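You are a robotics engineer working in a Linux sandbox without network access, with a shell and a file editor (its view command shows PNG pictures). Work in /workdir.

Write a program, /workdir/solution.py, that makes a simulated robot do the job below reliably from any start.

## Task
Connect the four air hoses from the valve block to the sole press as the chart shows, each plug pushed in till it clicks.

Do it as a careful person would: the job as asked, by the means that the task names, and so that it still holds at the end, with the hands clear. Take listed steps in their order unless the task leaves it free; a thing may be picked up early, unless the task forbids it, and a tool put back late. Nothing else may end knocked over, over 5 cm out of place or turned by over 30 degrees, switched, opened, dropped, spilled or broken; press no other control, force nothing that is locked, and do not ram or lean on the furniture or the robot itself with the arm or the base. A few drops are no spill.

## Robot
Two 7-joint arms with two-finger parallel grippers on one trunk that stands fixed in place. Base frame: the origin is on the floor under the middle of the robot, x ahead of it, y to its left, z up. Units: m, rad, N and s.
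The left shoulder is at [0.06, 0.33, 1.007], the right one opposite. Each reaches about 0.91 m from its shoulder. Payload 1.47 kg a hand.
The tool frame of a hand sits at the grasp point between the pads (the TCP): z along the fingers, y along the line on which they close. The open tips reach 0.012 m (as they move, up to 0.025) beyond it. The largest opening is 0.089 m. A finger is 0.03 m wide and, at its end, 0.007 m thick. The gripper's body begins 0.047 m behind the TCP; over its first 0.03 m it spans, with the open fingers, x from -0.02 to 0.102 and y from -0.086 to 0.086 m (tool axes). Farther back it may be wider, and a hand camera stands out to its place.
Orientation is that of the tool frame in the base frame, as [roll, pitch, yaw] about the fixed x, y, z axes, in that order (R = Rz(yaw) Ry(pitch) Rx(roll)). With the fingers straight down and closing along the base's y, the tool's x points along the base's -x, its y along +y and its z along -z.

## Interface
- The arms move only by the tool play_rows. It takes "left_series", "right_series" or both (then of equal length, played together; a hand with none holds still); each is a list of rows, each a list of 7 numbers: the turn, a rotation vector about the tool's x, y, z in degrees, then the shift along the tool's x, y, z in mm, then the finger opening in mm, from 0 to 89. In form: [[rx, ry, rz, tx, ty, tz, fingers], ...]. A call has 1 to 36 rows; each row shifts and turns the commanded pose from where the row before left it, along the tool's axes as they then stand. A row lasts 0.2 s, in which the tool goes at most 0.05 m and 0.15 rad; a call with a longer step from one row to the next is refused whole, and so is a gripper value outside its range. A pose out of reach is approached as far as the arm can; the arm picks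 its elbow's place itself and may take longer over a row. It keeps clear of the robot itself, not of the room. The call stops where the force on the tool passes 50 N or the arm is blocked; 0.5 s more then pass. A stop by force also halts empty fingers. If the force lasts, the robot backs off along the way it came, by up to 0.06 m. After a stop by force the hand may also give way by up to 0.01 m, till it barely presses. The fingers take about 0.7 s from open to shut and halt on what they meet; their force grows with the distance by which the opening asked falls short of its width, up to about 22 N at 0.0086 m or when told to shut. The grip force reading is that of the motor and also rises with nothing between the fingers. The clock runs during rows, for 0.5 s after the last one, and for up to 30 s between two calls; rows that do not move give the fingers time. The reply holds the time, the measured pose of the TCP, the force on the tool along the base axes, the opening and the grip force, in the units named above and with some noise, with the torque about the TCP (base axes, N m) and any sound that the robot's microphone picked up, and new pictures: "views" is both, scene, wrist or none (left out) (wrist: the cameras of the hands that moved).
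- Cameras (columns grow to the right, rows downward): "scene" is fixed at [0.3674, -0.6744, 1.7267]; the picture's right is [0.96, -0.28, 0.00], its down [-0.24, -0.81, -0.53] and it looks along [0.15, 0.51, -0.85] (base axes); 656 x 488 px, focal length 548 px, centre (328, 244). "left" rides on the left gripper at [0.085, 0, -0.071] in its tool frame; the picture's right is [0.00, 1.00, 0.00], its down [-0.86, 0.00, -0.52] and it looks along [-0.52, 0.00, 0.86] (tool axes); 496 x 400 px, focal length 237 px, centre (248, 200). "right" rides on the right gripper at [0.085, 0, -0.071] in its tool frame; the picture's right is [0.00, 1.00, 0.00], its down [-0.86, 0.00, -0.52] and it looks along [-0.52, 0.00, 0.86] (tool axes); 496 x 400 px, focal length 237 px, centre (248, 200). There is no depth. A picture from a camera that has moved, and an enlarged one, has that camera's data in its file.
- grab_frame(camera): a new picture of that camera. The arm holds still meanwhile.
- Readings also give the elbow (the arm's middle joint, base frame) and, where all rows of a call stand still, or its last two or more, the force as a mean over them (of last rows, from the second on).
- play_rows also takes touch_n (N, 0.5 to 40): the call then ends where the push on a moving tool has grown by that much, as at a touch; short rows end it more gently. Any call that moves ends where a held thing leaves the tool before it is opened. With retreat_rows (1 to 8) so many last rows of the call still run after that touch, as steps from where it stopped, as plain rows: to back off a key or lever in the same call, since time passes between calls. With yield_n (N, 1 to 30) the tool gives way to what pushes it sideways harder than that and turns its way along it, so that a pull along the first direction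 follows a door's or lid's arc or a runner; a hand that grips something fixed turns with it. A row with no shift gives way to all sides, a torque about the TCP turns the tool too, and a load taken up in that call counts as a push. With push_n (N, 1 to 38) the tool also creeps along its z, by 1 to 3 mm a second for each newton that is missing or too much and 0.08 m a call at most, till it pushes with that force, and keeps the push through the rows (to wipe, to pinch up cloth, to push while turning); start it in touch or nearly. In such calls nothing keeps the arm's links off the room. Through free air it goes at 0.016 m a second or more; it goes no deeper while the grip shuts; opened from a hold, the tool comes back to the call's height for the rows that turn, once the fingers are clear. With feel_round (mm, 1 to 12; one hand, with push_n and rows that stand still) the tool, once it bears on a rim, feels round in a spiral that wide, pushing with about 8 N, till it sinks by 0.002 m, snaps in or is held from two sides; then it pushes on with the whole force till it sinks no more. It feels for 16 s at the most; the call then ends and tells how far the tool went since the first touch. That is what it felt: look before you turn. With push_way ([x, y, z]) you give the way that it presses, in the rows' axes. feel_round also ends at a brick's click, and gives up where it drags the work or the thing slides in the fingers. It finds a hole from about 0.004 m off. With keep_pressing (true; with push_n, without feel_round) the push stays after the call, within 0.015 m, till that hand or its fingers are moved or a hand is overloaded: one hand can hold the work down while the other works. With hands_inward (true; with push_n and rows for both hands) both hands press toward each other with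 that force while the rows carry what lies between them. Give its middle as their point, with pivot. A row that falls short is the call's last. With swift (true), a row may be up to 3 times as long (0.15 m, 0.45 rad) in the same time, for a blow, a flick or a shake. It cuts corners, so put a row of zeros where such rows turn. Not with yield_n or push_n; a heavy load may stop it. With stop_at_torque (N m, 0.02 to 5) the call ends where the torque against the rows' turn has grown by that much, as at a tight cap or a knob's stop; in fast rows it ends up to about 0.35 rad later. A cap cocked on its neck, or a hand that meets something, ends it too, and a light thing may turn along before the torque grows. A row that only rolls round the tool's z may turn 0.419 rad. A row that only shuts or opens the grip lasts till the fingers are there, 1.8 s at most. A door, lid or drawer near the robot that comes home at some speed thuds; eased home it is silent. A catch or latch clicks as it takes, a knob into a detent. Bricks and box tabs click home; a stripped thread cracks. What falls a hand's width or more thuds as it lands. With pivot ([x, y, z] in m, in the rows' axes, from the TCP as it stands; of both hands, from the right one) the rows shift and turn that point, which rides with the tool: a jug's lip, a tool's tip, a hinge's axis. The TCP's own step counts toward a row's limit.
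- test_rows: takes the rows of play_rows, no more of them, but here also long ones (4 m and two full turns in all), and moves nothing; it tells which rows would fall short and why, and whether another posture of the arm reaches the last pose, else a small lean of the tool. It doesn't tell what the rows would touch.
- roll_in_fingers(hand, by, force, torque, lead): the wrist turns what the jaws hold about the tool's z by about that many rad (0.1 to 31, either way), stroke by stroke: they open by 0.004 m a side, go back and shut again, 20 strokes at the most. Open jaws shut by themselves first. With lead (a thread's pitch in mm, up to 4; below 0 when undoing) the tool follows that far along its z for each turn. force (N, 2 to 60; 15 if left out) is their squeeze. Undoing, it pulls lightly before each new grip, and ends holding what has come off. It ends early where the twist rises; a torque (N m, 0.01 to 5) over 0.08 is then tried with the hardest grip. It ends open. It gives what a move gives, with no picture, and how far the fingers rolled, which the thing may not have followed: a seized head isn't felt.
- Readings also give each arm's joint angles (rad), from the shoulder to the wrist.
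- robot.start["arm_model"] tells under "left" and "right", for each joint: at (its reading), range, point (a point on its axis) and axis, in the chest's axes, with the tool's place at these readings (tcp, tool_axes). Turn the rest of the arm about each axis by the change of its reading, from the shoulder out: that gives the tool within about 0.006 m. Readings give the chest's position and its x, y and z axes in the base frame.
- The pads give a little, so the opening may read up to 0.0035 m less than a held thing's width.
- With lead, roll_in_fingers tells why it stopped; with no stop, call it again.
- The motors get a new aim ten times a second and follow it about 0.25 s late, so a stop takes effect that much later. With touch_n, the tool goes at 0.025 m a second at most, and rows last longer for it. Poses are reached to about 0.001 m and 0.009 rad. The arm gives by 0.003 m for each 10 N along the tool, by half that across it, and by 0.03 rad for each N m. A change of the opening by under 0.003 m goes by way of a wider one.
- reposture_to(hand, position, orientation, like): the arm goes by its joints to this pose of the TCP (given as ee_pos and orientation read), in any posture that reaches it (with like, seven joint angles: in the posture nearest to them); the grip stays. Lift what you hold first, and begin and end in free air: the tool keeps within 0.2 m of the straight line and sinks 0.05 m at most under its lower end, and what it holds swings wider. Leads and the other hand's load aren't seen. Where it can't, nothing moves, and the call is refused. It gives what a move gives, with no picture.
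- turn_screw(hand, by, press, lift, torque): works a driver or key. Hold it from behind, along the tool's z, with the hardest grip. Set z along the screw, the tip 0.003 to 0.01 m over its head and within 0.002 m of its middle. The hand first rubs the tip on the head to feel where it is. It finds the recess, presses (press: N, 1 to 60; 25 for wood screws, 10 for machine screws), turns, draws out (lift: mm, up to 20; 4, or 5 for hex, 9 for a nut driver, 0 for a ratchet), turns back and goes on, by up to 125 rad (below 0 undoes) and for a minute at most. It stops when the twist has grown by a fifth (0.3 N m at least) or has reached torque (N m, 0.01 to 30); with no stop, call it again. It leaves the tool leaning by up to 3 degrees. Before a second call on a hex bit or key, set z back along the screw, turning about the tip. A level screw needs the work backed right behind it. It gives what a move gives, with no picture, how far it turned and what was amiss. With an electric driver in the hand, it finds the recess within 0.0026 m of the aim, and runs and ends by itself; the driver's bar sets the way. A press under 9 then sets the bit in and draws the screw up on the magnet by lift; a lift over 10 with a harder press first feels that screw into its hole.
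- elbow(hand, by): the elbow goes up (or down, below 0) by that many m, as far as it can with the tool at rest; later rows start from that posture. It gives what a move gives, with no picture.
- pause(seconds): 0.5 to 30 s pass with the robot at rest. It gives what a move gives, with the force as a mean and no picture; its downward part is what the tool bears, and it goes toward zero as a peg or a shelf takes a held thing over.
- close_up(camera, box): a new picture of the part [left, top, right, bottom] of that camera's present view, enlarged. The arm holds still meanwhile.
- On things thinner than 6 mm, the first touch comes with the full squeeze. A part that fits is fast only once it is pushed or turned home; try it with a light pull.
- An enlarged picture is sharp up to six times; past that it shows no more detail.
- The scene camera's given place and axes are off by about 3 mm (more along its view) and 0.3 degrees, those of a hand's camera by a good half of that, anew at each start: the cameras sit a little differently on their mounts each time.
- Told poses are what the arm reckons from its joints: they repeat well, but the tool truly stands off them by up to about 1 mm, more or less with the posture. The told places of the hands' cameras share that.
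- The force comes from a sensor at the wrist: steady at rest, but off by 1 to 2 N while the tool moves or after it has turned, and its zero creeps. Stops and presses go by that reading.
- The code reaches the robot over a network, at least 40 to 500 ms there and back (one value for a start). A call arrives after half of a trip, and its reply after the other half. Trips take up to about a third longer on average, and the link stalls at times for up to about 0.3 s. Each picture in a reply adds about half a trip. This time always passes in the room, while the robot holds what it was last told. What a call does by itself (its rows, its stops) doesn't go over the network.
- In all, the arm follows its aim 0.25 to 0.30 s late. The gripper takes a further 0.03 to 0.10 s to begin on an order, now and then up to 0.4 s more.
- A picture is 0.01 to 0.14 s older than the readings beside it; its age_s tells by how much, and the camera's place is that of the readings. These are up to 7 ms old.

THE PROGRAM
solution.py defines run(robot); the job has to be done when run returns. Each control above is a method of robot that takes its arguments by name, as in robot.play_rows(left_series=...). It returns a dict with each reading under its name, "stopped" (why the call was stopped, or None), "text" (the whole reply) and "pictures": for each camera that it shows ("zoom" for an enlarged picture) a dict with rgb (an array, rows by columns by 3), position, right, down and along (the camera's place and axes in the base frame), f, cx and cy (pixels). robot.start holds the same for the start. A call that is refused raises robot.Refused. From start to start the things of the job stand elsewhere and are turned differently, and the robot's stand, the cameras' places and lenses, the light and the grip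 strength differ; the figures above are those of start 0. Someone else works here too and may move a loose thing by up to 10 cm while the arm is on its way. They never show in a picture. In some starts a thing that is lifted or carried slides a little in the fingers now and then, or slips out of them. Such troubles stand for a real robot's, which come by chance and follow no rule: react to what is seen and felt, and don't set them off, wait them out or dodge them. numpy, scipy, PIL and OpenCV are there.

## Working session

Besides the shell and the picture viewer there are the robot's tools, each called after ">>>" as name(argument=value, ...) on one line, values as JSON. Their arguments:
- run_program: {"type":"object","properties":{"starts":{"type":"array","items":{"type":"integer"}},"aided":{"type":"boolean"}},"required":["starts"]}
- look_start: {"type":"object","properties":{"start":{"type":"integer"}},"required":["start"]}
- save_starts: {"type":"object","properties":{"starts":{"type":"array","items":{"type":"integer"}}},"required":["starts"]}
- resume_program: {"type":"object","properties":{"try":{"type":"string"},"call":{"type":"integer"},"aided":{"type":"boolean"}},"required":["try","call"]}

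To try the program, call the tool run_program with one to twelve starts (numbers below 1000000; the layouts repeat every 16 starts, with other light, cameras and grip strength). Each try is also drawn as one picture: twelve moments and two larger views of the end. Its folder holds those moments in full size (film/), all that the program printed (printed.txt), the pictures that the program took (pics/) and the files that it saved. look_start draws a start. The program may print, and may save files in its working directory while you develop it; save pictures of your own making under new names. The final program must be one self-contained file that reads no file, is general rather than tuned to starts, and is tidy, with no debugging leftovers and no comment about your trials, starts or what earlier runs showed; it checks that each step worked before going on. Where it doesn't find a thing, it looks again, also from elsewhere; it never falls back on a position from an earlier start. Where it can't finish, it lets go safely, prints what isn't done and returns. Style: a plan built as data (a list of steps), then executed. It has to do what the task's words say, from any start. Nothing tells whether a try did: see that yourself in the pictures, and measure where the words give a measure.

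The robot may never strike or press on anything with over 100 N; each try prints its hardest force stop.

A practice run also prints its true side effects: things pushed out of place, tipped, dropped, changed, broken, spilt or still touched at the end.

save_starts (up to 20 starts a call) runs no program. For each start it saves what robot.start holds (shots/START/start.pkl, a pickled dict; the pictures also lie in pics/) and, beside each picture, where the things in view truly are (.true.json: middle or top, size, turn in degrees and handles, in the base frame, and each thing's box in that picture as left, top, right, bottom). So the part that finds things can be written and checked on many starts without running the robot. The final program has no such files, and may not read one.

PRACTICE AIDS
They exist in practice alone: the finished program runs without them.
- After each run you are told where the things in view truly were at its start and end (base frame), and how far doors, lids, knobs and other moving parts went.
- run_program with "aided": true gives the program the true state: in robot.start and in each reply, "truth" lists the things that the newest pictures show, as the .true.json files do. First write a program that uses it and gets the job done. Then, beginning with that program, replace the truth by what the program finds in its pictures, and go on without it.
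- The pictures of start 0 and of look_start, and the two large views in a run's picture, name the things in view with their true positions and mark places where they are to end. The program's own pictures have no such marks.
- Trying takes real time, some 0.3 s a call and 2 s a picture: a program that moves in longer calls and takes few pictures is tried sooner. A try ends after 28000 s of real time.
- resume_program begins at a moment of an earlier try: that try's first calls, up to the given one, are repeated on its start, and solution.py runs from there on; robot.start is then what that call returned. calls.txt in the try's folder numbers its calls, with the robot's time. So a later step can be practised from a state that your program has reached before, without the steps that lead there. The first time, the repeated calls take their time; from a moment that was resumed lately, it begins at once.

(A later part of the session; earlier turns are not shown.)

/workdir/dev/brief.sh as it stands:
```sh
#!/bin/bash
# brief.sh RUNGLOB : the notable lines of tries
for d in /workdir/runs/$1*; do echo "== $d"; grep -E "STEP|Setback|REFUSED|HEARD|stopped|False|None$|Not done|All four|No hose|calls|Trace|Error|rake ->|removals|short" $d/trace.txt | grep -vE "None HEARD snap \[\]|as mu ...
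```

```bash
cd /workdir; cat dev/p1_geo.py dev/p2_vision.py
```

```text
"""Connect the four air hoses between the valve block and the sole press as the chart shows.

The plugs lie flat and the sockets point up. A hand therefore takes a plug leaning back over the
hose, swings it upright, lines the pin up with the socket by its own camera and pushes until the
latch is heard. Lengths are in metres, angles in radians and forces in newtons.
"""
import contextlib
import itertools
from collections import namedtuple

import cv2
import numpy as np
from scipy.optimize import least_squares
from scipy.sparse.csgraph import dijkstra
from scipy.spatial import KDTree
from scipy.spatial.transform import Rotation

HANDS = ("left", "right")
COLOURS = ("green", "red", "blue", "yellow")
AHEAD, LEFT, UP = np.eye(3)
BENCH_GUESS = 0.74          # a standard bench; its real height is measured

# A plug, along its own z from the middle of the coloured hexagon toward the pin.
BODY, COLLAR, TIP, BOOT = 0.0115, 0.0185, 0.0285, -0.0195
FLAT, CORNER, PIN = 0.007, 0.00808, 0.0027      # radii
HOSE_RADIUS = 0.0023
SOCKET_RADIUS, RING_RADIUS, SOCKET_HEIGHT = 0.0089, 0.004, 0.021

# The two fixtures in their own axes (x away from the worker, z up from the bench): the top of
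# each socket, and their solid parts as boxes (x from, x to, y from, y to, height). The press's
# last two boxes keep the hands away from what stands behind it.
VALVE_BLOCK = dict(
    name="valve block",
    ports={"1": (0, 0.075, 0.056), "2": (0, 0.025, 0.056),
           "3": (0, -0.025, 0.056), "4": (0, -0.075, 0.056)},
    boxes=[(-0.037, 0.019, -0.105, 0.105, 0.036), (0.019, 0.054, -0.09, 0.09, 0.033),
           (-0.02, 0.002, -0.125, 0.125, 0.006)])
SOLE_PRESS = dict(
    name="sole press",
    ports={"INNER": (0.09, 0, 0.072), "OUTER": (-0.09, 0, 0.072),
           "HEEL": (0, 0.173, 0.072), "TOE": (0.004, -0.143, 0.072)},
    boxes=[(-0.117, 0.134, -0.171, 0.2, 0.012), (-0.055, 0.055, -0.103, 0.133, 0.028),
           (0.05, 0.11, -0.019, 0.019, 0.05), (-0.11, -0.05, -0.019, 0.019, 0.05),
           (-0.019, 0.019, 0.133, 0.193, 0.05), (-0.019, 0.019, -0.162, -0.103, 0.05),
           (0.09, 0.175, -0.13, -0.083, 0.365), (0.175, 0.6, -0.2, 0.2, 0.3),
           (0.125, 0.6, 0.2, 0.8, 0.3)])

# The hand in tool axes.
FINGER_HALF, FINGER_END, FINGER_THICK = 0.015, 0.0248, 0.0075
WIDE_OPEN = 0.089
CAMERA_PLACE = np.array([0.085, 0, -0.071])
CAMERA_AXES = np.array([[0, 1, 0], [-0.8563, 0, -0.5165], [-0.5165, 0, 0.8563]]).T
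FINGER_SLANT = 0.64                                     # of an open finger's back in the picture
OPEN_TIPS_SPAN = 0.104                                  # between their outer corners
OPEN_TIPS_MIDDLE = np.array([0, 0.0184, 0.1057])        # in camera axes

Pose = namedtuple("Pose", "place axes")


class Setback(Exception):
    """A step did not work; it may be tried again."""


# ---------------------------------------------------------------- geometry

def length(v):
    return np.linalg.norm(v, axis=-1)


def unit(v):
    v = np.asarray(v, float)
    return v / np.maximum(length(v), 1e-12)[..., None]


def turn(vector):
    return cv2.Rodrigues(np.asarray(vector, float))[0]


def turn_vector(matrix):
    return cv2.Rodrigues(np.ascontiguousarray(matrix))[0][:, 0]


def heading(v):
    return np.arctan2(v[1], v[0])


def toward(angle):
    return np.array([np.cos(angle), np.sin(angle), 0.0])


def wrap(angle):
    return (angle + np.pi) % (2 * np.pi) - np.pi


def axes_from(z, near_x):
    z = unit(z)
    x = unit(near_x - z * (near_x @ z))
    return np.column_stack([x, np.cross(z, x), z])


def compose(a, b):
    return Pose(a.place + a.axes @ b.place, a.axes @ b.axes)


def inverse(a):
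    return Pose(-a.axes.T @ a.place, a.axes.T)


def shifted(a, by):
    return Pose(a.place + by, a.axes)


def placed(a, points):
    return a.place + np.asarray(points, float) @ a.axes.T


def between(a, b, part):
    return Pose(a.place + part * (b.place - a.place),
                a.axes @ turn(part * turn_vector(a.axes.T @ b.axes)))


def subdivide(start, goals, step=0.025, swing=0.1):
    """The poses from start through all goals, in steps no longer than step and swing."""
    poses = []
    for goal in goals:
        count = 1 + int(max(length(goal.place - start.place) / step,
                            length(turn_vector(start.axes.T @ goal.axes)) / swing))
        poses += [between(start, goal, (i + 1) / count) for i in range(count)]
        start = goal
    return poses


def looking(eye, target, high=0.0):
    """The tool pose that puts the hand's camera at eye, with target so high over mid picture."""
    along = unit(target - eye)
    right = unit(np.cross(-AHEAD, along))
    axes = np.column_stack([right, np.cross(along, right), along]) @ turn(-high * AHEAD) @ CAMERA_AXES.T
    axes = axes_from(axes[:, 2], axes[:, 0])
    return Pose(eye - axes @ CAMERA_PLACE, axes)
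# ---------------------------------------------------------------- pictures

# Hue, half its range in degrees, and the least saturation.
TINTS = dict(red=(-3, 14, 0.3), yellow=(52, 11, 0.3), green=(137, 24, 0.3), blue=(224, 15, 0.36),
             brass=(41, 13, 0.27))


class View:
    """A picture with its camera."""

    def __init__(self, shot, gains=1.0, offset=(0, 0, 0)):
        self.axes = np.column_stack([shot["right"], shot["down"], shot["along"]])
        self.eye = np.asarray(shot["position"]) + self.axes @ offset
        self.focal = shot["f"]
        self.centre = np.array([shot["cx"], shot["cy"]]) - 0.5
        self.rgb = cv2.GaussianBlur((shot["rgb"] * gains).astype(np.float32), (0, 0), 0.7)
        self.hsv = cv2.cvtColor(self.rgb, cv2.COLOR_RGB2HSV)
        self.bright = np.ascontiguousarray(self.hsv[..., 2])
        self.size = np.array(self.bright.shape[::-1])
        self.tints = {}

    def project(self, points):
        local = (points - self.eye) @ self.axes
        return self.centre + self.focal * local[..., :2] / np.maximum(local[..., 2:], 1e-3)

    def shows(self, points, border=0):
        pixels = self.project(points)
        return np.all((pixels >= border) & (pixels <= self.size - 1 - border), axis=-1)

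    def ray(self, pixels):
        flat = (np.asarray(pixels) - self.centre) / self.focal
        return unit(flat @ self.axes[:, :2].T + self.axes[:, 2])

    def on_level(self, pixels, level):
        ray = self.ray(pixels)
        return self.eye + ray * (level - self.eye[2]) / np.minimum(ray[..., 2:], -1e-3)

    def grain(self, point):
        """The size of a pixel at that point."""
        return (point - self.eye) @ self.axes[:, 2] / self.focal

    def tint(self, name):
        """How strongly each pixel has this colour."""
        if name not in self.tints:
            hue, spread, least = TINTS[name]
            off = np.abs((self.hsv[..., 0] - hue + 180) % 360 - 180)
            saturation = self.hsv[..., 1]
            self.tints[name] = (saturation * self.bright * np.clip((spread - off) / 4 + 0.5, 0, 1)
                                * np.clip(2 * saturation / least - 0.8, 0, 1))
        return self.tints[name]

    def mask(self, name):
        tint = self.tint(name)
        nearby = cv2.dilate(tint, np.ones((5, 5)))
        vivid = self.hsv[..., 1] > TINTS[name][2]
        return ((tint > np.maximum(14, 0.35 * nearby)) & vivid).astype(np.uint8)

    def read(self, image, points):
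        return sample(image, self.project(points))


def sample(image, pixels):
    grid = np.asarray(pixels, np.float32)
    flat = grid.reshape(-1, grid.shape[-2], 2)
    return cv2.remap(np.asarray(image, np.float32), flat, None, cv2.INTER_LINEAR,
                     borderMode=cv2.BORDER_REPLICATE).reshape(grid.shape[:-1] + image.shape[2:])


def blobs(mask, least=1):
    """The pixels (column, row) of each connected part of a mask."""
    count, labels, stats, _ = cv2.connectedComponentsWithStats(mask.astype(np.uint8))
    found = []
    for label in range(1, count):
        left, top, width, height, area = stats[label]
        if area >= least:
            part = labels[top:top + height, left:left + width] == label
            found.append(np.argwhere(part)[:, ::-1] + (left, top))
    return found


def grey_gains(rgb):
    """The channel gains that take a camera's colour cast off the grey things that it sees."""
    pixels = rgb.reshape(-1, 3)[::5].astype(float)
    gains = np.ones(3)
    for tolerance in (0.25, 0.12):
        even = pixels * gains
        grey = (np.ptp(even, axis=1) < tolerance * even.max(1)) & (np.abs(even.max(1) - 155) < 85)
        if grey.any():
            gains = 1 / np.median(pixels[grey] / pixels[grey].mean(1, keepdims=True), axis=0)
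    return gains


def mount_offset(views):
    """How far a hand's camera sits from its told place, judged by the open fingertips."""
    bright = np.max([view.bright for view in views], axis=0)
    view, fine, corners = views[0], 8, []
    for side in (-1, 1):
        tip = OPEN_TIPS_MIDDLE + (side * OPEN_TIPS_SPAN / 2, 0, 0)
        first = view.centre + view.focal * tip[:2] / tip[2] + (-side * 30, -14)
        rows, columns = np.mgrid[:44 * fine, :60 * fine] / fine
        patch = sample(bright, first + np.dstack([side * columns, rows]))
        patch -= np.percentile(patch, 8)
        behind = cv2.dilate(patch, np.ones((6 * fine + 1,) * 2))
        finger = max(blobs(patch < np.maximum(25, 0.4 * behind)), key=len)
        outer = np.zeros(len(patch))
        np.maximum.at(outer, finger[:, 1], finger[:, 0])
        top = np.argmax(np.bincount(finger[:, 1]) > 6 * fine)
        flank = np.arange(top + 3 * fine, min(top + 17 * fine, len(patch)))
        if top == 0 or len(flank) < 8 * fine:
            return None
        low, corner, high = np.percentile(outer[flank] - FINGER_SLANT * (flank - top), (20, 50, 80))
        if high - low > 0.8 * fine:
            return None
        corners.append(first + np.array([side * corner, top]) / fine)
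    depth = OPEN_TIPS_SPAN * view.focal / (corners[1][0] - corners[0][0])
    middle = (np.mean(corners, axis=0) - view.centre) / view.focal
    return OPEN_TIPS_MIDDLE - depth * np.r_[middle, 1] if abs(corners[0][1] - corners[1][1]) < 2.5 else None


# ---------------------------------------------------------------- finding the fixtures

def spot_fixture(view, fixture, bench):
    """The rough pose of a fixture from the pattern of its brass sockets, or None."""
    pattern = np.array(list(fixture["ports"].values()))
    level = bench + pattern[0, 2] - SOCKET_HEIGHT / 2
    spots = []
    for blob in blobs(cv2.morphologyEx(view.mask("brass"), cv2.MORPH_CLOSE, np.ones((2, 2))), 6):
        spot = view.on_level(blob.mean(0), level)
        if 0.009 < (np.ptp(blob, axis=0).max() + 1) * view.grain(spot) < 0.045:
            spots.append(spot)
    best, least = None, 0.008
    span = pattern[-1] - pattern[0]
    for first, last in itertools.permutations(spots, 2):
        yaw = wrap(heading(last - first) - heading(span))
        if abs(length(last - first) - length(span)) > 0.015 or abs(yaw) > np.pi / 3:
            continue
        axes = turn(yaw * UP)
        pose = Pose((first + last - axes @ (pattern[0] + pattern[-1])) / 2, axes)
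        miss = length(placed(pose, pattern)[:, None] - spots).min(1).max()
        if miss < least:
            best, least = Pose(np.r_[pose.place[:2], bench], axes), miss
    return best


def socket_mouth(view, near, reach):
    """The pixel of the socket's hole nearest to a point, and how clearly it shows (up to 1)."""
    cell = 0.0005
    half = int((reach + 0.01) / cell)
    rows, columns = np.mgrid[-half:half + 1, -half:half + 1] * cell
    grid = near + np.dstack([rows, columns, 0 * rows])
    brass = view.read(view.tint("brass"), grid)
    brass /= np.maximum(cv2.dilate(brass, np.ones((15, 15))), 30)
    radius = np.hypot(*np.mgrid[-18:19, -18:19]) * cell
    face, hole = (radius > 0.005) & (radius < 0.008), radius < 0.003
    inside = cv2.filter2D(brass, -1, hole / hole.sum())
    angle = np.arctan2(*np.mgrid[-18:19, -18:19])
    sectors = [face & (np.cos(angle - k * np.pi / 3) > 0.8) for k in range(6)]
    around = np.array([cv2.filter2D(brass, -1, sector / sector.sum()) for sector in sectors])
    score = cv2.GaussianBlur((around.min(0) + around.mean(0)) / 2 - inside, (0, 0), 1)
    best = np.unravel_index(score.argmax(), score.shape)
    return view.project(grid[best]), score[best]


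def measure_fixture(view, fixture, rough):
    """The pose of a fixture, with the bench's height, from the holes of its sockets, or None."""
    pattern = np.array(list(fixture["ports"].values()))
    mouths = [socket_mouth(view, port, 0.018) for port in placed(rough, pattern)]
    seen = [score > 0.3 for _, score in mouths]
    if sum(seen) < 3:
        return None
    pixels = np.array([pixel for pixel, _ in mouths])[seen]

    def pose(x):
        return Pose(rough.place + x[:3], turn(x[3] * UP) @ rough.axes)

    fit = least_squares(lambda x: (view.project(placed(pose(x), pattern[seen])) - pixels).ravel(),
                        np.zeros(4))
    return pose(fit.x) if np.abs(fit.fun).max() * view.grain(rough.place) < 0.0015 else None


# ---------------------------------------------------------------- reading the chart

def print_pattern(ink):
    """Lettering cut to its outline and scaled, so that two can be compared by a dot product."""
    left, top, width, height = cv2.boundingRect(ink.astype(np.uint8))
    if width < 3 or height < 3:
        return np.zeros(32 * 96)
    cut = ink[top:top + height, left:left + width].astype(np.float32)
    cut = cv2.GaussianBlur(cut, (0, 0), height / 12, borderType=cv2.BORDER_CONSTANT)
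    cut = cv2.resize(cut, (96, 32), interpolation=cv2.INTER_AREA).ravel()
    return unit(cut - cut.mean())


def read_labels(cells, words):
    """Which of the words stands in each black cell, or None where that isn't plain."""
    seen, known = [], []
    for cell in cells:
        dark = cell < np.mean(np.percentile(cell, (5, 95)))
        parts = blobs(dark, 50)
        if not parts:
            return None
        box = np.zeros(cell.shape, np.uint8)
        cv2.fillConvexPoly(box, cv2.convexHull(max(parts, key=len).astype(np.int32)), 1)
        seen.append(print_pattern(cv2.erode(box, np.ones((7, 7)), borderValue=0) & ~dark))
    for word in words:
        sheet = np.zeros((120, 500), np.uint8)
        cv2.putText(sheet, word, (20, 95), cv2.FONT_HERSHEY_SIMPLEX, 3, 1, 11)
        known.append(print_pattern(sheet))
    likeness = np.array(seen) @ np.array(known).T
    ranked = sorted((sum(likeness[row, k] for row, k in enumerate(order)), order)
                    for order in itertools.permutations(range(len(words))))
    (second, _), (best, order) = ranked[-2:]
    plain = min(likeness[row, k] for row, k in enumerate(order)) > 0.5 and best > second + 0.2
    return [words[k] for k in order] if plain else None


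def read_chart(view):
    """The chart's rows, one for each valve in turn, as (valve, hose colour, cylinder), or None."""
    bars = []
    for colour in COLOURS:
        lines = []
        for blob in blobs(view.mask(colour), 80):
            short, long = sorted(cv2.minAreaRect(blob.astype(np.float32))[1])
            if 7 * short < long < 40 * short and len(blob) > 0.7 * (short + 1) * (long + 1):
                middle = blob.mean(0)
                along = np.linalg.svd(blob - middle, full_matrices=False)[2][0]
                along *= np.sign((view.ray(middle - along) - view.ray(middle + along)) @ LEFT)
                lines.append((len(blob), colour, [middle - along * long / 2, middle + along * long / 2]))
        if not lines:
            return None
        bars.append(max(lines, key=lambda line: line[0])[1:])
    across = bars[0][1][1] - bars[0][1][0]
    bars.sort(key=lambda bar: bar[1][0] @ (-across[1], across[0]))
    ends = np.float32([end for _, pair in bars for end in pair])
    square = np.float32([(x, 50 + 80 * row) for row in range(4) for x in (110, 430)])
    warp = cv2.findHomography(ends, square)[0]
    if warp is None or length(cv2.perspectiveTransform(ends[None], warp)[0] - square).max() > 10:
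        return None
    rows = np.split(cv2.warpPerspective(view.bright, warp, (660, 320), borderValue=255), 4)
    cylinders = read_labels([row[:, 430:635] for row in rows], list(SOLE_PRESS["ports"]))
    return cylinders and list(zip(VALVE_BLOCK["ports"], [colour for colour, _ in bars], cylinders))


# ---------------------------------------------------------------- finding plugs

def spot_plugs(view, colour, level):
    """Rough poses of the plugs of one colour, taken to lie flat with their axis at that level."""
    mask = view.mask(colour)
    fine = cv2.resize(mask.astype(np.float32), None, fx=2, fy=2, interpolation=cv2.INTER_CUBIC) > 0.5
    pixels = np.dstack(np.meshgrid(np.arange(view.size[0]), np.arange(view.size[1])))
    grain = cv2.resize(np.minimum(view.grain(view.on_level(pixels, level)), 0.004), None, fx=2, fy=2)
    thickness = cv2.distanceTransform(fine.astype(np.uint8), cv2.DIST_L2, 5) * grain / 2
    angles = np.radians(np.arange(0, 360, 4))
    along = np.array([toward(angle) for angle in angles])
    across = np.cross(UP, along)
    plugs = []
    for core in blobs(thickness > 0.0047, 3):
        centre = view.on_level((core.mean(0) - 0.5) / 2, level)
        if np.ptp(core, axis=0).max() * view.grain(centre) / 2 > 0.032:
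            continue

        def mean(image, stations, sides):
            s, t = np.array(list(itertools.product(stations, sides))).T / 1000
            return view.read(image, centre + along[:, None] * s[:, None] + across[:, None] * t[:, None]).mean(1)

        light = mean(view.bright, (-6, 0, 6), (0,)).mean()
        body = mean(mask, (-10, -6, 6, 10), (-6, 0, 6))
        clear = 1 - mean(mask, (-8, 0, 8), (-12, -10, 10, 12))
        collar = 1 - mean(mask, (18, 21, 24, 27), (-2, 0, 2))
        boot = mean(view.bright < 0.5 * light, (-18, -16, -14), (-2, 0, 2))
        hose = np.max([mean(mask, (-23, -26, -29, -32), (side,)) * (1 - abs(side) / 10)
                       for side in range(-3, 4)], axis=0)
        score = 2 * body + clear + collar + boot + hose
        best = score.argmax()
        if body[best] > 0.7 and clear[best] > 0.5 and hose[best] + boot[best] > 0.6:
            plugs.append((score[best], Pose(centre, axes_from(along[best], UP))))
    return [plug for _, plug in sorted(plugs, key=lambda pair: -pair[0])]


def is_new(plug, known):
    return all(length(plug.place - other.place) > 0.03 for other in known)


def lies_alike(plug, other, within):
    return length(plug.place - other.place) < within and plug.axes[:, 2] @ other.axes[:, 2] > 0.85


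def room_beside(view, plug, colours):
    """How far from a plug's axis the nearest hose of these colours lies, where the fingers go."""
    sides = np.arange(-0.03, 0.0305, 0.001)
    grid = [[(HOSE_RADIUS - FLAT, side, station) for side in sides] for station in (-0.002, 0.003, 0.008)]
    points = placed(Pose(plug.place, axes_from(plug.axes[:, 2], UP)), grid)
    return min([np.abs(sides)[view.read(view.mask(colour), points).mean(0) > 0.3].min(initial=1)
                for colour in colours], default=1)


def trace_hose(views, colour, level):
    """Points in space on a hose: those that have its colour in all the views."""
    masks = []
    for view in views:
        broad = cv2.morphologyEx(view.mask(colour), cv2.MORPH_OPEN, np.ones((25, 25)))
        thin = view.mask(colour) > cv2.dilate(broad, np.ones((15, 15)))
        masks.append(cv2.GaussianBlur(thin.astype(np.float32), (0, 0), 1.5))
    pixels = np.argwhere((masks[0] > 0.5) & (masks[0] > 0.9 * cv2.dilate(masks[0], np.ones((3, 3)))))[:, ::-1]
    if not len(pixels):
        return np.zeros((0, 3))
    pixels = pixels[::1 + len(pixels) // 1500]
    points = np.array([views[0].on_level(pixels, level + rise) for rise in np.arange(-0.03, 0.22, 0.001)])
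    agreement = np.prod([view.read(mask, points) * view.shows(points) for view, mask in zip(views[1:], masks[1:])], axis=0)
    plateau = agreement > 0.9 * agreement.max(0)
    lowest, highest = plateau.argmax(0), len(points) - 1 - plateau[::-1].argmax(0)
    sure = (agreement.max(0) > 0.3) & (highest - lowest < 35)
    return points[(lowest + highest) // 2, np.arange(len(pixels))][sure]


def hose_handles(points, anchor):
    """Poses on a traced hose near its far end from the anchor, the farthest first."""
    if not len(points):
        return
    apart = length(points[:, None] - points)
    links = np.where(apart < 0.06, apart * (1 + apart / 0.1), 0)
    run = dijkstra(links, indices=length(points - anchor).argmin())
    end = run[np.isfinite(run)].max()
    for station in np.arange(end - 0.055, max(0.16, end - 0.2), -0.015):
        near = apart[np.abs(run - station).argmin()] < 0.015
        spread = points[near] - points[near].mean(0)
        along = unit((run[near] - run[near].mean()) @ spread)
        if np.ptp(spread @ along) > 0.02 and abs(along[2]) < 0.7:
            yield Pose(points[near].mean(0), axes_from(along * (1, 1, 0), UP))


# ---------------------------------------------------------------- fitting shapes to edges

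Edges = namedtuple("Edges", "points along inner tinted")


def edge(first, last, inner=None, count=7):
    """Points on a straight edge; with inner, the colour lies on that point's side of it."""
    first, last = np.asarray(first, float), np.asarray(last, float)
    points = first + np.linspace(0.12, 0.88, count)[:, None] * (last - first)
    return Edges(points, np.tile(unit(last - first), (count, 1)),
                 np.tile(first if inner is None else inner, (count, 1)), np.full(count, inner is not None))


def join(edges):
    return Edges(*(np.concatenate(part) for part in zip(*edges)))


def plug_outline(eye, held=False):
    """The edges of a plug that show from eye, in its own axes; fingers shade a held one's sides."""
    faces = np.array([toward(k * np.pi / 3) for k in range(6)])
    facing = faces @ eye >= min(FLAT, max(faces @ eye))
    edges = []
    for k in range(6):
        before, after = (CORNER * toward((k + side) * np.pi / 3) for side in (-0.5, 0.5))
        if facing[k]:
            for station in (BODY, -BODY):
                edges.append(edge(before + station * UP, after + station * UP, FLAT * faces[k]))
            edges.append(edge(before + COLLAR * UP, after + COLLAR * UP, count=5))
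        if facing[k] and facing[(k + 1) % 6]:
            edges.append(edge(after - BODY * UP, after + BODY * UP))
            edges.append(edge(after + BODY * UP, after + COLLAR * UP, count=5))
        elif (facing[k] or facing[(k + 1) % 6]) and not held:
            edges.append(edge(after - BODY * UP, after + BODY * UP, np.zeros(3), 14))
    if held:
        for side in (-PIN, PIN):
            rim = side * unit(np.cross(UP, eye))
            edges.append(edge(rim + (COLLAR + 0.002) * UP, rim + (TIP - 0.002) * UP))
    return join(edges)


def socket_outline(eye):
    """The edges of a socket's brass that show from eye, from the middle of its top."""
    facing = heading(eye)
    edges = []
    for side in (-1, 1):
        rim = SOCKET_RADIUS * toward(facing + side * np.arccos(min(1, SOCKET_RADIUS / length(eye[:2]))))
        edges.append(edge(rim, rim - 0.013 * UP, -0.006 * UP, 16))
    far = facing + np.pi if eye[2] > 0 else facing
    arcs = [(SOCKET_RADIUS, far + np.linspace(-1.3, 1.3, 24), lambda point: point - 0.002 * UP)]
    if unit(eye)[2] > 0.15:
        arcs.append((RING_RADIUS, np.linspace(0, 2 * np.pi, 24, endpoint=False), lambda point: 2 * point))
    for radius, angles, inner in arcs:
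        points = radius * np.array([toward(angle) for angle in angles])
        edges.append(Edges(points, unit(np.cross(UP, points)), inner(points), np.full(len(points), True)))
    return join(edges)


def trace_edges(view, colour, pose, edges, reach):
    """Search across each edge point: its pixel, the edge's normal, and how sure it is (0 to 1)."""
    pixels = view.project(placed(pose, edges.points))
    along = unit(view.project(placed(pose, edges.points + 1e-4 * edges.along)) - pixels)
    normal = along[:, ::-1] * (1, -1)
    inward = np.sum((view.project(placed(pose, edges.inner)) - pixels) * normal, axis=1) > 0
    normal[inward] *= -1
    span = max(3.0, reach / view.grain(pose.place))
    offsets = np.arange(-np.ceil(span) - 4, np.ceil(span) + 4.1, 0.5)
    lines = pixels[:, None] + offsets[:, None] * normal[:, None]
    rgb = np.mean([sample(view.rgb, lines + k * along[:, None]) for k in range(-3, 4)], axis=0)
    rgb = cv2.blur(rgb, (3, 1))
    hue, saturation, bright = np.moveaxis(cv2.cvtColor(rgb, cv2.COLOR_RGB2HSV), 2, 0)
    off = np.abs((hue - TINTS[colour][0] + 180) % 360 - 180)
    tint = saturation * bright / (bright + 25) * np.clip((40 - off) / 20, 0, 1)
    slope = length(rgb[:, 6:-10] - rgb[:, 10:-6])
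    contrast = slope / (bright[:, 8:-8] + 25)
    ends = (tint[:, 16:] < 0.6 * tint[:, :-16]) & (tint[:, :-16] > 0.1)
    sure = np.clip(contrast / 0.08 - 0.3, 0, 1) * np.where(edges.tinted[:, None] & ~ends, 0.2, 1)
    sure *= (slope >= np.roll(slope, 1, 1)) & (slope > np.roll(slope, -1, 1))
    sure[:, [0, -1]] = 0
    offsets = offsets[8:-8]
    best = np.argmax(sure * np.sqrt(contrast) * np.exp(-(offsets / span) ** 2), axis=1)
    index = np.arange(len(best))
    low, top, high = (slope[index, best + k] for k in (-1, 0, 1))
    shift = offsets[best] + 0.25 * np.clip((high - low) / np.maximum(2 * top - low - high, 1e-9), -1, 1)
    return pixels + shift[:, None] * normal, normal, sure[index, best] * view.shows(placed(pose, edges.points), 5)


def fit_shape(views, colour, outline, guess, doubt, reaches):
    """Fit a shape's pose to its edges in the views.

    doubt is how far guess may be off along and about its own axes. Returns the pose and the
    share of the outline that the last view bears out.
    """
    doubt, x = np.asarray(doubt), np.zeros(6)

    def pose(x):
        return compose(guess, Pose(x[:3] * doubt[:3], turn(x[3:] * doubt[3:])))

    def misses(x, view, edges, pixels, normal, _):
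        return np.sum((view.project(placed(pose(x), edges.points)) - pixels) * normal, axis=1)

    for reach in reaches:
        traces = []
        for view in views:
            edges = outline(placed(inverse(pose(x)), view.eye))
            pixels, normal, sure = trace_edges(view, colour, pose(x), edges, reach)
            traces.append((view, edges, pixels, normal, sure * (edges.tinted | (reach < 0.002))))
        used = np.concatenate([trace[-1] for trace in traces])
        slack = max(0.6, 0.15 * reach / views[-1].grain(guess.place))
        for _ in range(5):
            miss, *moved = (np.concatenate([misses(x + step, *trace) for trace in traces])
                            for step in 1e-3 * np.eye(7, 6, -1))
            slopes = (np.array(moved) - miss) * 1e3
            weighted = slopes * used / (1 + (miss / slack) ** 2)
            x = x - np.linalg.solve(weighted @ slopes.T + np.eye(6), weighted @ miss + x)
    borne_out = traces[-1][-1] * np.exp(-(misses(x, *traces[-1]) / 1.5) ** 2)
    return pose(x), 0.6 * borne_out[edges.tinted].mean() + 0.4 * borne_out.mean()


def fit_plug(view, colour, guess, held=False):
    """The exact pose of a plug near guess, however it has rolled, tipped or slid, or None."""
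    doubt = (0.004, 0.0015, 0.004, 0.05, 0.2, 0.2) if held else (0.02, 0.008, 0.008, 0.2, 0.2, 0.2)
    best, most = None, 0
    for slide, tip, roll in itertools.product((0, 0.007, -0.007), (0, 0.5, -0.5), (0, 0.35, -0.35)):
        start = compose(guess, Pose(slide * UP, turn(tip * LEFT) @ turn(roll * UP)))
        plug, support = fit_shape([view], colour, lambda eye: plug_outline(eye, held), start, doubt,
                                  (0.005, 0.003, 0.0015, 0.0008))
        support -= held * min(0.15, 30 * length(plug.place - guess.place))
        merit = support - 0.5 * (1 - plug.axes[:, 2] @ guess.axes[:, 2])
        if support > 0.6 and merit > most:
            best, most = plug, merit
        if most > 0.82:
            break
    return best
```

```bash
cd /workdir; bash dev/brief.sh 025_start16 200 40;  bash dev/brief.sh 025_start18 200 60; bash dev/brief.sh 025_start19 200 40
```

```text
== /workdir/runs/025_start16
  #8 t=12 mount_offset -> None
#30 ('yellow','OUTER', #67 ('yellow','4', 
  #71 t=99 measure_plug yellow -> None
Setback: the yellow plug doesn't lie as it was seen.
   #72 play_rows None  ['right hand out of reach, approached as far as the arm can: row 3 (row 3: the arm is stretched; short by 0.016 m and 0.0 rad)']
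#75 ('yellow','4', #113 ('blue','3', #150 ('blue','TOE', #186 ('red','2', #224 ('red','HEEL', #225 ('red','HEEL', 
  #232 t=360 removals -> [R(right c-0.3 l-70 s0), R(right c-0.3 l88 s0), R(right c-0.2 l-88 s0), R(right c-0.2 l70 s0)]
  #245 t=392 lay_down -> None
#249 ('red','HEEL', 
  #293 t=470 push -> False
  #313 t=496 push -> False
#337 ('green','1', #372 ('green','INNER', 
All four hoses are connected.
calls 416 clock 671.9 real 568
== /workdir/runs/025_start18
  #4 t=8 mount_offset -> None
  #6 t=10 mount_offset -> None
  #8 t=12 mount_offset -> None
  #10 t=15 mount_offset -> None
  #14 t=20 mount_offset -> None
  #36 t=50 measure_plug red -> None
#40 ('yellow','OUTER', #77 ('yellow','4', #114 ('blue','TOE', #150 ('blue','3', #151 ('blue','3', 
  #158 t=255 removals -> [R(left c-1.1 l-88 s0), R(left c-1.1 l88 s0), R(right c-1.0 l88 s0), R(right c-1.0 l-88 s0)]
Setback: the left fingers shut on nothing.
#173 ('blue','3', 
  #180 t=298 removals -> [R(left c-0.6 l-88 s0), R(left c-0.6 l88 s0), R(right c-0.5 l88 s0), R(right c-0.5 l-88 s0)]
  #193 t=331 lay_down -> None
#197 ('blue','3', 
  #204 t=357 removals -> [R(left c-1.1 l88 s0), R(left c-1.1 l-88 s0), R(right c-1.1 l88 s0), R(right c-1.0 l-88 s0)]
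  #216 t=388 lay_down -> None
#220 ('blue','3', 
  #227 t=414 removals -> [R(right c-1.1 l88 s0), R(left c-1.1 l88 s0), R(left c-1.1 l-88 s0), R(right c-1.0 l-88 s0)]
  #240 t=446 lay_down -> None
#244 ('blue','3', #282 ('red','2', 
  #285 t=536 measure_plug red -> None
#322 ('red','HEEL', 
  #339 t=647 lay_down -> None
Setback: the red plug slipped out of the fingers.
#343 ('red','HEEL', #379 ('green','1', #414 ('green','INNER', #415 ('green','INNER', 
  #419 t=805 removals -> []
  #419 t=805 lay_aside -> False
  #419 t=805 removals -> [R(left c0.7 l70 s0), R(right c0.8 l70 s0), R(left c0.8 l88 s0), R(right c0.8 l88 s0)]
  #433 t=837 lay_down -> None
#437 ('green','INNER', 
   #479 REFUSED reposture_to it found no way there; nothing moved
All four hoses are connected.
calls 485 clock 949.8 real 772
== /workdir/runs/025_start19
#29 ('yellow','OUTER', #65 ('yellow','4', #66 ('yellow','4', 
  #73 t=112 removals -> [R(left c-0.6 l88 s0), R(left c-0.6 l-88 s0), R(left c-0.4 l-70 s0), R(left c-0.4 l70 s0)]
  #85 t=145 lay_down -> None
#89 ('yellow','4', #128 ('blue','3', #167 ('blue','TOE', #202 ('red','2', #239 ('red','HEEL', #276 ('green','1', #311 ('green','INNER', 
Setback: there is no room for the hand at the green plug.
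#320 ('green','INNER', 
Setback: there is no room for the hand at the green plug.
#330 ('green','INNER', 
  #334 t=626 removals -> [R(right c-0.3 l-70 s0), R(left c-0.3 l-70 s0), R(right c-0.2 l-70 s0), R(left c-0.1 l-88 s0)]
  #347 t=661 lay_down -> None
#351 ('green','INNER', 
All four hoses are connected.
calls 397 clock 777.6 real 605
```

>>> run_program(starts=[42,27,28,29,30,31,38,41])

```text
start 42: the program ran to its end; ended at 1088 s after 588 calls; force stops 0; side effects: none; picture: runs/026_start42/film.png
truly, at the start (base frame, m): green air hose middle [0.511, -0.036, 0.744]; green hose plug middle [0.488, 0.231, 0.747], turned 97.0 degrees; green hose plug middle [0.553, -0.3, 0.747], turned 27.0 degrees; red air hose middle [0.584, 0.066, 0.743]; red hose plug middle [0.601, 0.263, 0.747], turned -148.0 degrees; red hose plug middle [0.569, -0.131, 0.747], turned -125.0 degrees; blue air hose middle [0.531, -0.255, 0.745]; blue hose plug middle [0.47, 0.036, 0.747], turned 178.0 degrees; blue hose plug middle [0.586, -0.546, 0.747], turned 37.0 degrees; yellow air hose middle [0.53, -0.254, 0.749]; yellow hose plug middle [0.526, -0.048, 0.747], turned 179.0 degrees; yellow hose plug middle [0.557, -0.46, 0.747], turned 7.0 degrees
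truly, at the end (base frame, m): green air hose middle [0.708, -0.027, 0.86]; green hose plug middle [0.654, 0.188, 0.811], turned 8.0 degrees; green hose plug middle [0.8, -0.24, 0.826], turned 152.0 degrees; red air hose middle [0.721, 0.039, 0.868]; red hose plug middle [0.654, 0.14, 0.811], turned -71.0 degrees; red hose plug middle [0.71, -0.067, 0.826], turned -160.0 degrees; blue air hose middle [0.736, -0.155, 0.849]; blue hose plug middle [0.655, 0.088, 0.811], turned -129.0 degrees; blue hose plug middle [0.715, -0.382, 0.827], turned -13.0 degrees; yellow air hose middle [0.737, -0.108, 0.854]; yellow hose plug middle [0.655, 0.039, 0.813], turned 135.0 degrees; yellow hose plug middle [0.796, -0.266, 0.799], turned 46.0 degrees
Setback: stopped in row 3 (right hand): the held thing left the tool; the commanded pose is now the measured one.
Setback: the right fingers shut on nothing.
Setback: there is no room for the hand at the green plug.
All four hoses are connected.
calls 588 clock 1087.5 real 896

start 27: the program ran to its end; ended at 691 s after 379 calls; force stops 0; side effects: none; picture: runs/026_start27/film.png
truly, at the start (base frame, m): green air hose middle [0.564, 0.076, 0.743]; green hose plug middle [0.576, 0.343, 0.747], turned -6.0 degrees; green hose plug middle [0.553, -0.192, 0.747], turned -1.0 degrees; red air hose middle [0.535, 0.198, 0.743]; red hose plug middle [0.526, 0.396, 0.747], turned -140.0 degrees; red hose plug middle [0.546, 0.001, 0.747], turned -121.0 degrees; blue air hose middle [0.476, -0.069, 0.743]; blue hose plug middle [0.497, 0.227, 0.747], turned 167.0 degrees; blue hose plug middle [0.455, -0.367, 0.747], turned 167.0 degrees; yellow air hose middle [0.534, -0.193, 0.743]; yellow hose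 plug middle [0.507, 0.013, 0.747], turned -130.0 degrees; yellow hose plug middle [0.56, -0.399, 0.747], turned -145.0 degrees
truly, at the end (base frame, m): green air hose middle [0.733, 0.129, 0.877]; green hose plug middle [0.654, 0.339, 0.812], turned 80.0 degrees; green hose plug middle [0.799, -0.089, 0.827], turned -158.0 degrees; red air hose middle [0.725, 0.187, 0.863]; red hose plug middle [0.654, 0.29, 0.811], turned -49.0 degrees; red hose plug middle [0.71, 0.083, 0.827], turned -150.0 degrees; blue air hose middle [0.645, -0.007, 0.842]; blue hose plug middle [0.654, 0.239, 0.81], turned 9.0 degrees; blue hose plug middle [0.714, -0.232, 0.826], turned -129.0 degrees; yellow air hose middle [0.676, 0.05, 0.882]; yellow hose plug middle [0.654, 0.19, 0.81], turned -71.0 degrees; yellow hose plug middle [0.621, -0.09, 0.827], turned -111.0 degrees
All four hoses are connected.
calls 379 clock 690.5 real 554

start 28: the program ran to its end; ended at 651 s after 341 calls; force stops 0; side effects: none; picture: runs/026_start28/film.png
truly, at the start (base frame, m): green air hose middle [0.441, 0.008, 0.744]; green hose plug middle [0.469, 0.272, 0.747], turned -41.0 degrees; green hose plug middle [0.358, -0.242, 0.747], turned -92.0 degrees; red air hose middle [0.546, 0.305, 0.743]; red hose plug middle [0.578, 0.5, 0.747], turned -152.0 degrees; red hose plug middle [0.515, 0.109, 0.747], turned -130.0 degrees; blue air hose middle [0.424, -0.047, 0.743]; blue hose plug middle [0.438, 0.249, 0.747], turned 178.0 degrees; blue hose plug middle [0.412, -0.341, 0.747], turned 161.0 degrees; yellow air hose middle [0.476, -0.118, 0.743]; yellow hose plug middle [0.474, 0.089, 0.747], turned -136.0 degrees; yellow hose plug middle [0.477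, -0.326, 0.747], turned -150.0 degrees
truly, at the end (base frame, m): green air hose middle [0.659, 0.12, 0.874]; green hose plug middle [0.604, 0.339, 0.811], turned -32.0 degrees; green hose plug middle [0.75, -0.09, 0.826], turned -41.0 degrees; red air hose middle [0.616, 0.191, 0.855]; red hose plug middle [0.604, 0.29, 0.811], turned -48.0 degrees; red hose plug middle [0.66, 0.083, 0.826], turned -89.0 degrees; blue air hose middle [0.603, -0.006, 0.867]; blue hose plug middle [0.604, 0.239, 0.811], turned 8.0 degrees; blue hose plug middle [0.663, -0.232, 0.828], turned -137.0 degrees; yellow air hose middle [0.632, 0.05, 0.877]; yellow hose plug middle [0.605, 0.189, 0.812], turned -67.0 degrees; yellow hose plug middle [0.571, -0.089, 0.828], turned -108.0 degrees
All four hoses are connected.
calls 339 clock 650.4 real 509

start 29: the program ran to its end; ended at 927 s after 433 calls; force stops 0; side effects: none; picture: runs/026_start29/film.png
truly, at the start (base frame, m): green air hose middle [0.49, 0.058, 0.744]; green hose plug middle [0.47, 0.323, 0.747], turned -27.0 degrees; green hose plug middle [0.508, -0.207, 0.747], turned 125.0 degrees; red air hose middle [0.485, 0.326, 0.743]; red hose plug middle [0.457, 0.522, 0.747], turned -135.0 degrees; red hose plug middle [0.514, 0.13, 0.747], turned -124.0 degrees; blue air hose middle [0.441, 0.085, 0.743]; blue hose plug middle [0.434, 0.383, 0.747], turned 174.0 degrees; blue hose plug middle [0.447, -0.213, 0.747], turned 175.0 degrees; yellow air hose middle [0.521, -0.153, 0.743]; yellow hose plug middle [0.46, 0.042, 0.747], turned -126.0 degrees; yellow hose plug middle [0.552, -0.358, 0.747], turned -146.0 degrees
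truly, at the end (base frame, m): green air hose middle [0.652, 0.167, 0.86]; green hose plug middle [0.604, 0.389, 0.811], turned -96.0 degrees; green hose plug middle [0.75, -0.04, 0.826], turned -100.0 degrees; red air hose middle [0.608, 0.217, 0.859]; red hose plug middle [0.604, 0.339, 0.811], turned -41.0 degrees; red hose plug middle [0.66, 0.133, 0.826], turned -150.0 degrees; blue air hose middle [0.658, 0.054, 0.842]; blue hose plug middle [0.604, 0.29, 0.81], turned -41.0 degrees; blue hose plug middle [0.664, -0.182, 0.827], turned -129.0 degrees; yellow air hose middle [0.587, 0.079, 0.848]; yellow hose plug middle [0.604, 0.239, 0.81], turned -121.0 degrees; yellow hose plug middle [0.57, -0.039, 0.828], turned -112.0 degrees
Setback: there is no room for the hand at the green plug.
Setback: there is no room for the hand at the green plug.
All four hoses are connected.
calls 430 clock 926.8 real 639

start 30: the program ran to its end; ended at 886 s after 507 calls; force stops 0; side effects: none; picture: runs/026_start30/film.png
truly, at the start (base frame, m): green air hose middle [0.471, 0.012, 0.743]; green hose plug middle [0.473, 0.277, 0.747], turned 91.0 degrees; green hose plug middle [0.402, -0.238, 0.747], turned -29.0 degrees; red air hose middle [0.516, 0.065, 0.743]; red hose plug middle [0.526, 0.262, 0.747], turned -129.0 degrees; red hose plug middle [0.497, -0.131, 0.748], turned -103.0 degrees; blue air hose middle [0.504, -0.192, 0.744]; blue hose plug middle [0.491, 0.103, 0.748], turned -93.0 degrees; blue hose plug middle [0.528, -0.489, 0.747], turned -171.0 degrees; yellow air hose middle [0.5, -0.185, 0.745]; yellow hose plug middle [0.523, 0.018, 0.747], turned -4.0 degrees; yellow hose plug middle [0.498, -0.39, 0.747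], turned -143.0 degrees
truly, at the end (base frame, m): green air hose middle [0.685, -0.025, 0.883]; green hose plug middle [0.604, 0.189, 0.811], turned -60.0 degrees; green hose plug middle [0.75, -0.24, 0.826], turned -160.0 degrees; red air hose middle [0.672, 0.032, 0.885]; red hose plug middle [0.604, 0.14, 0.811], turned -61.0 degrees; red hose plug middle [0.659, -0.067, 0.827], turned 106.0 degrees; blue air hose middle [0.594, -0.16, 0.839]; blue hose plug middle [0.604, 0.088, 0.812], turned -69.0 degrees; blue hose plug middle [0.663, -0.382, 0.828], turned -138.0 degrees; yellow air hose middle [0.583, -0.092, 0.891]; yellow hose plug middle [0.604, 0.04, 0.811], turned -31.0 degrees; yellow hose plug middle [0.571, -0.24, 0.827], turned -129.0 degrees
Setback: there is no room for the hand at the red plug.
Setback: no hand can get at the loose end of the red hose.
All four hoses are connected.
calls 507 clock 886.3 real 645

start 31: the program ran to its end; ended at 634 s after 381 calls; force stops 0; side effects: none; picture: runs/026_start31/film.png
truly, at the start (base frame, m): green air hose middle [0.4, 0.018, 0.743]; green hose plug middle [0.404, 0.285, 0.747], turned -4.0 degrees; green hose plug middle [0.398, -0.25, 0.747], turned 1.0 degrees; red air hose middle [0.495, 0.069, 0.743]; red hose plug middle [0.491, 0.267, 0.747], turned 99.0 degrees; red hose plug middle [0.496, -0.129, 0.747], turned 172.0 degrees; blue air hose middle [0.483, -0.151, 0.747]; blue hose plug middle [0.436, 0.142, 0.747], turned 171.0 degrees; blue hose plug middle [0.513, -0.446, 0.747], turned 116.0 degrees; yellow air hose middle [0.477, -0.211, 0.748]; yellow hose plug middle [0.478, -0.007, 0.748], turned -82.0 degrees; yellow hose plug middle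 [0.461, -0.417, 0.747], turned -168.0 degrees
truly, at the end (base frame, m): green air hose middle [0.681, 0.027, 0.886]; green hose plug middle [0.604, 0.239, 0.811], turned -50.0 degrees; green hose plug middle [0.75, -0.189, 0.827], turned -159.0 degrees; red air hose middle [0.671, 0.088, 0.892]; red hose plug middle [0.604, 0.19, 0.811], turned -51.0 degrees; red hose plug middle [0.66, -0.017, 0.826], turned 162.0 degrees; blue air hose middle [0.595, -0.108, 0.846]; blue hose plug middle [0.604, 0.138, 0.811], turned 48.0 degrees; blue hose plug middle [0.664, -0.332, 0.827], turned -138.0 degrees; yellow air hose middle [0.573, -0.061, 0.849]; yellow hose plug middle [0.604, 0.089, 0.811], turned -71.0 degrees; yellow hose plug middle [0.571, -0.19, 0.827], turned -129.0 degrees
All four hoses are connected.
calls 381 clock 633.5 real 525

start 38: the program ran to its end; ended at 571 s after 333 calls; force stops 0; side effects: none; picture: runs/026_start38/film.png
truly, at the start (base frame, m): green air hose middle [0.435, 0.008, 0.743]; green hose plug middle [0.444, 0.275, 0.747], turned -5.0 degrees; green hose plug middle [0.428, -0.26, 0.747], turned 0.0 degrees; red air hose middle [0.586, 0.244, 0.743]; red hose plug middle [0.604, 0.441, 0.747], turned -148.0 degrees; red hose plug middle [0.569, 0.047, 0.747], turned -126.0 degrees; blue air hose middle [0.484, -0.055, 0.743]; blue hose plug middle [0.498, 0.242, 0.747], turned 168.0 degrees; blue hose plug middle [0.47, -0.353, 0.747], turned 168.0 degrees; yellow air hose middle [0.54, -0.252, 0.743]; yellow hose plug middle [0.523, -0.045, 0.747], turned -132.0 degrees; yellow hose plug middle [0.555, -0.46, 0.747], turned -146.0 degrees
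truly, at the end (base frame, m): green air hose middle [0.728, 0.077, 0.883]; green hose plug middle [0.655, 0.289, 0.812], turned 70.0 degrees; green hose plug middle [0.8, -0.139, 0.826], turned -160.0 degrees; red air hose middle [0.72, 0.152, 0.895]; red hose plug middle [0.654, 0.24, 0.81], turned -60.0 degrees; red hose plug middle [0.71, 0.033, 0.827], turned -140.0 degrees; blue air hose middle [0.644, -0.057, 0.84]; blue hose plug middle [0.654, 0.189, 0.81], turned -2.0 degrees; blue hose plug middle [0.713, -0.282, 0.827], turned -139.0 degrees; yellow air hose middle [0.633, -0.022, 0.852]; yellow hose plug middle [0.654, 0.138, 0.811], turned 159.0 degrees; yellow hose plug middle [0.621, -0.139, 0.827], turned -122.0 degrees
All four hoses are connected.
calls 333 clock 571.0 real 468

start 41: the program ran to its end; ended at 546 s after 331 calls; force stops 0; side effects: none; picture: runs/026_start41/film.png
truly, at the start (base frame, m): green air hose middle [0.42, 0.153, 0.743]; green hose plug middle [0.44, 0.415, 0.747], turned -4.0 degrees; green hose plug middle [0.382, -0.105, 0.747], turned 19.0 degrees; red air hose middle [0.502, 0.153, 0.743]; red hose plug middle [0.499, 0.35, 0.747], turned -142.0 degrees; red hose plug middle [0.507, -0.045, 0.747], turned -119.0 degrees; blue air hose middle [0.414, -0.13, 0.743]; blue hose plug middle [0.398, 0.162, 0.747], turned -126.0 degrees; blue hose plug middle [0.42, -0.426, 0.747], turned -159.0 degrees; yellow air hose middle [0.512, -0.22, 0.743]; yellow hose plug middle [0.465, -0.017, 0.747], turned -124.0 degrees; yellow hose plug middle [0.558, -0.422, 0.747], turned -137.0 degrees
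truly, at the end (base frame, m): green air hose middle [0.682, 0.076, 0.886]; green hose plug middle [0.604, 0.289, 0.812], turned -50.0 degrees; green hose plug middle [0.75, -0.139, 0.826], turned -160.0 degrees; red air hose middle [0.671, 0.137, 0.892]; red hose plug middle [0.604, 0.24, 0.811], turned -51.0 degrees; red hose plug middle [0.66, 0.033, 0.827], turned 149.0 degrees; blue air hose middle [0.592, -0.058, 0.839]; blue hose plug middle [0.604, 0.189, 0.811], turned 49.0 degrees; blue hose plug middle [0.663, -0.282, 0.827], turned -130.0 degrees; yellow air hose middle [0.63, 0.0, 0.879]; yellow hose plug middle [0.604, 0.14, 0.811], turned -80.0 degrees; yellow hose plug middle [0.571, -0.139, 0.828], turned -120.0 degrees
All four hoses are connected.
calls 331 clock 545.7 real 432
```

```bash
cd /workdir; for s in 42 27 28 29 30 31 38 41; do echo "== $s: snaps $(grep -c 'HEARD.*snap' runs/026_start$s/trace.txt) ; $(grep 'push_home' runs/026_start$s/trace.txt | awk '{print $NF}' | tr '\n' ' ')"; grep 'HEARD' runs/026_start$s/trace.txt | grep -v "HEARD snap \["; done; bash dev/brief.sh 026_start42 220 80; grep -n inspect runs/026_start42/trace.txt
```

```text
== 42: snaps 8 ; home home home home home home home home 
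   #527 play_rows None HEARD pop []
== 27: snaps 8 ; home home home home home home home home 
== 28: snaps 8 ; home home home home home home home home 
== 29: snaps 8 ; home home home home home home home home 
== 30: snaps 8 ; home home home home home home home home 
   #230 play_rows None HEARD thud []
== 31: snaps 8 ; home home home home home home home home 
== 38: snaps 8 ; home home home home home home home home 
== 41: snaps 8 ; home home home home home home home home 
== /workdir/runs/026_start42
#27 ('yellow','OUTER', #29 ('yellow','OUTER', 
  #40 t=47 removals -> [R(right c-1.1 l88 s0), R(right c-1.1 l-88 s0), R(right c-0.9 l-70 s0), R(right c-0.9 l70 s0)]
  #53 t=78 lay_down -> None
#57 ('yellow','OUTER', #99 ('yellow','4', #100 ('yellow','4', 
  #107 t=173 removals -> [R(right c-1.1 l-88 s0), R(left c-1.1 l-88 s0), R(right c-1.1 l88 s0), R(left c-1.1 l88 s0)]
  #120 t=205 lay_down -> None
#124 ('yellow','4', 
  #131 t=230 removals -> [R(left c-1.1 l-88 s0), R(left c-1.1 l88 s0), R(right c-1.1 l-88 s0), R(right c-1.1 l88 s0)]
  #144 t=260 lay_down -> None
#148 ('yellow','4', #188 ('blue','TOE', #225 ('blue','3', #262 ('red','2', #300 ('red','HEEL', #301 ('red','HEEL', 
   #320 play_rows stopped in row 3 (right hand): the held thing left the tool; the commanded pose is now the measured one  []
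  #322 t=563 lay_down -> None
Setback: stopped in row 3 (right hand): the held thing left the tool; the commanded pose is now the measured one.
#326 ('red','HEEL', 
  #333 t=584 removals -> [R(right c-0.9 l88 s0), R(right c-0.9 l-88 s0), R(left c-0.8 l88 s0), R(left c-0.8 l-88 s0)]
Setback: the right fingers shut on nothing.
#350 ('red','HEEL', 
  #357 t=628 removals -> [R(right c-0.4 l88 s0), R(right c-0.3 l-88 s0), R(left c-0.3 l88 s0), R(left c-0.3 l-88 s0)]
  #370 t=662 lay_down -> None
#374 ('red','HEEL', #415 ('green','1', #453 ('green','INNER', #454 ('green','INNER', 
Setback: there is no room for the hand at the green plug.
#466 ('green','INNER', 
  #470 t=854 removals -> [R(right c-0.4 l88 s0), R(right c-0.3 l-70 s0), R(right c-0.2 l-70 s0), R(right c-0.2 l-50 s0)]
  #485 t=878 lay_down -> None
#489 ('green','INNER', 
  #493 t=903 removals -> []
  #493 t=903 lay_aside -> False
  #500 t=922 rake -> True
#504 ('green','INNER', 
  #515 t=954 draw_out -> False
   #527 play_rows None HEARD pop []
  #550 t=1006 push -> False
All four hoses are connected.
calls 588 clock 1087.5 real 896
463:  #577 t=1061 inspect -> None
464:  #587 t=1085 inspect -> None
```

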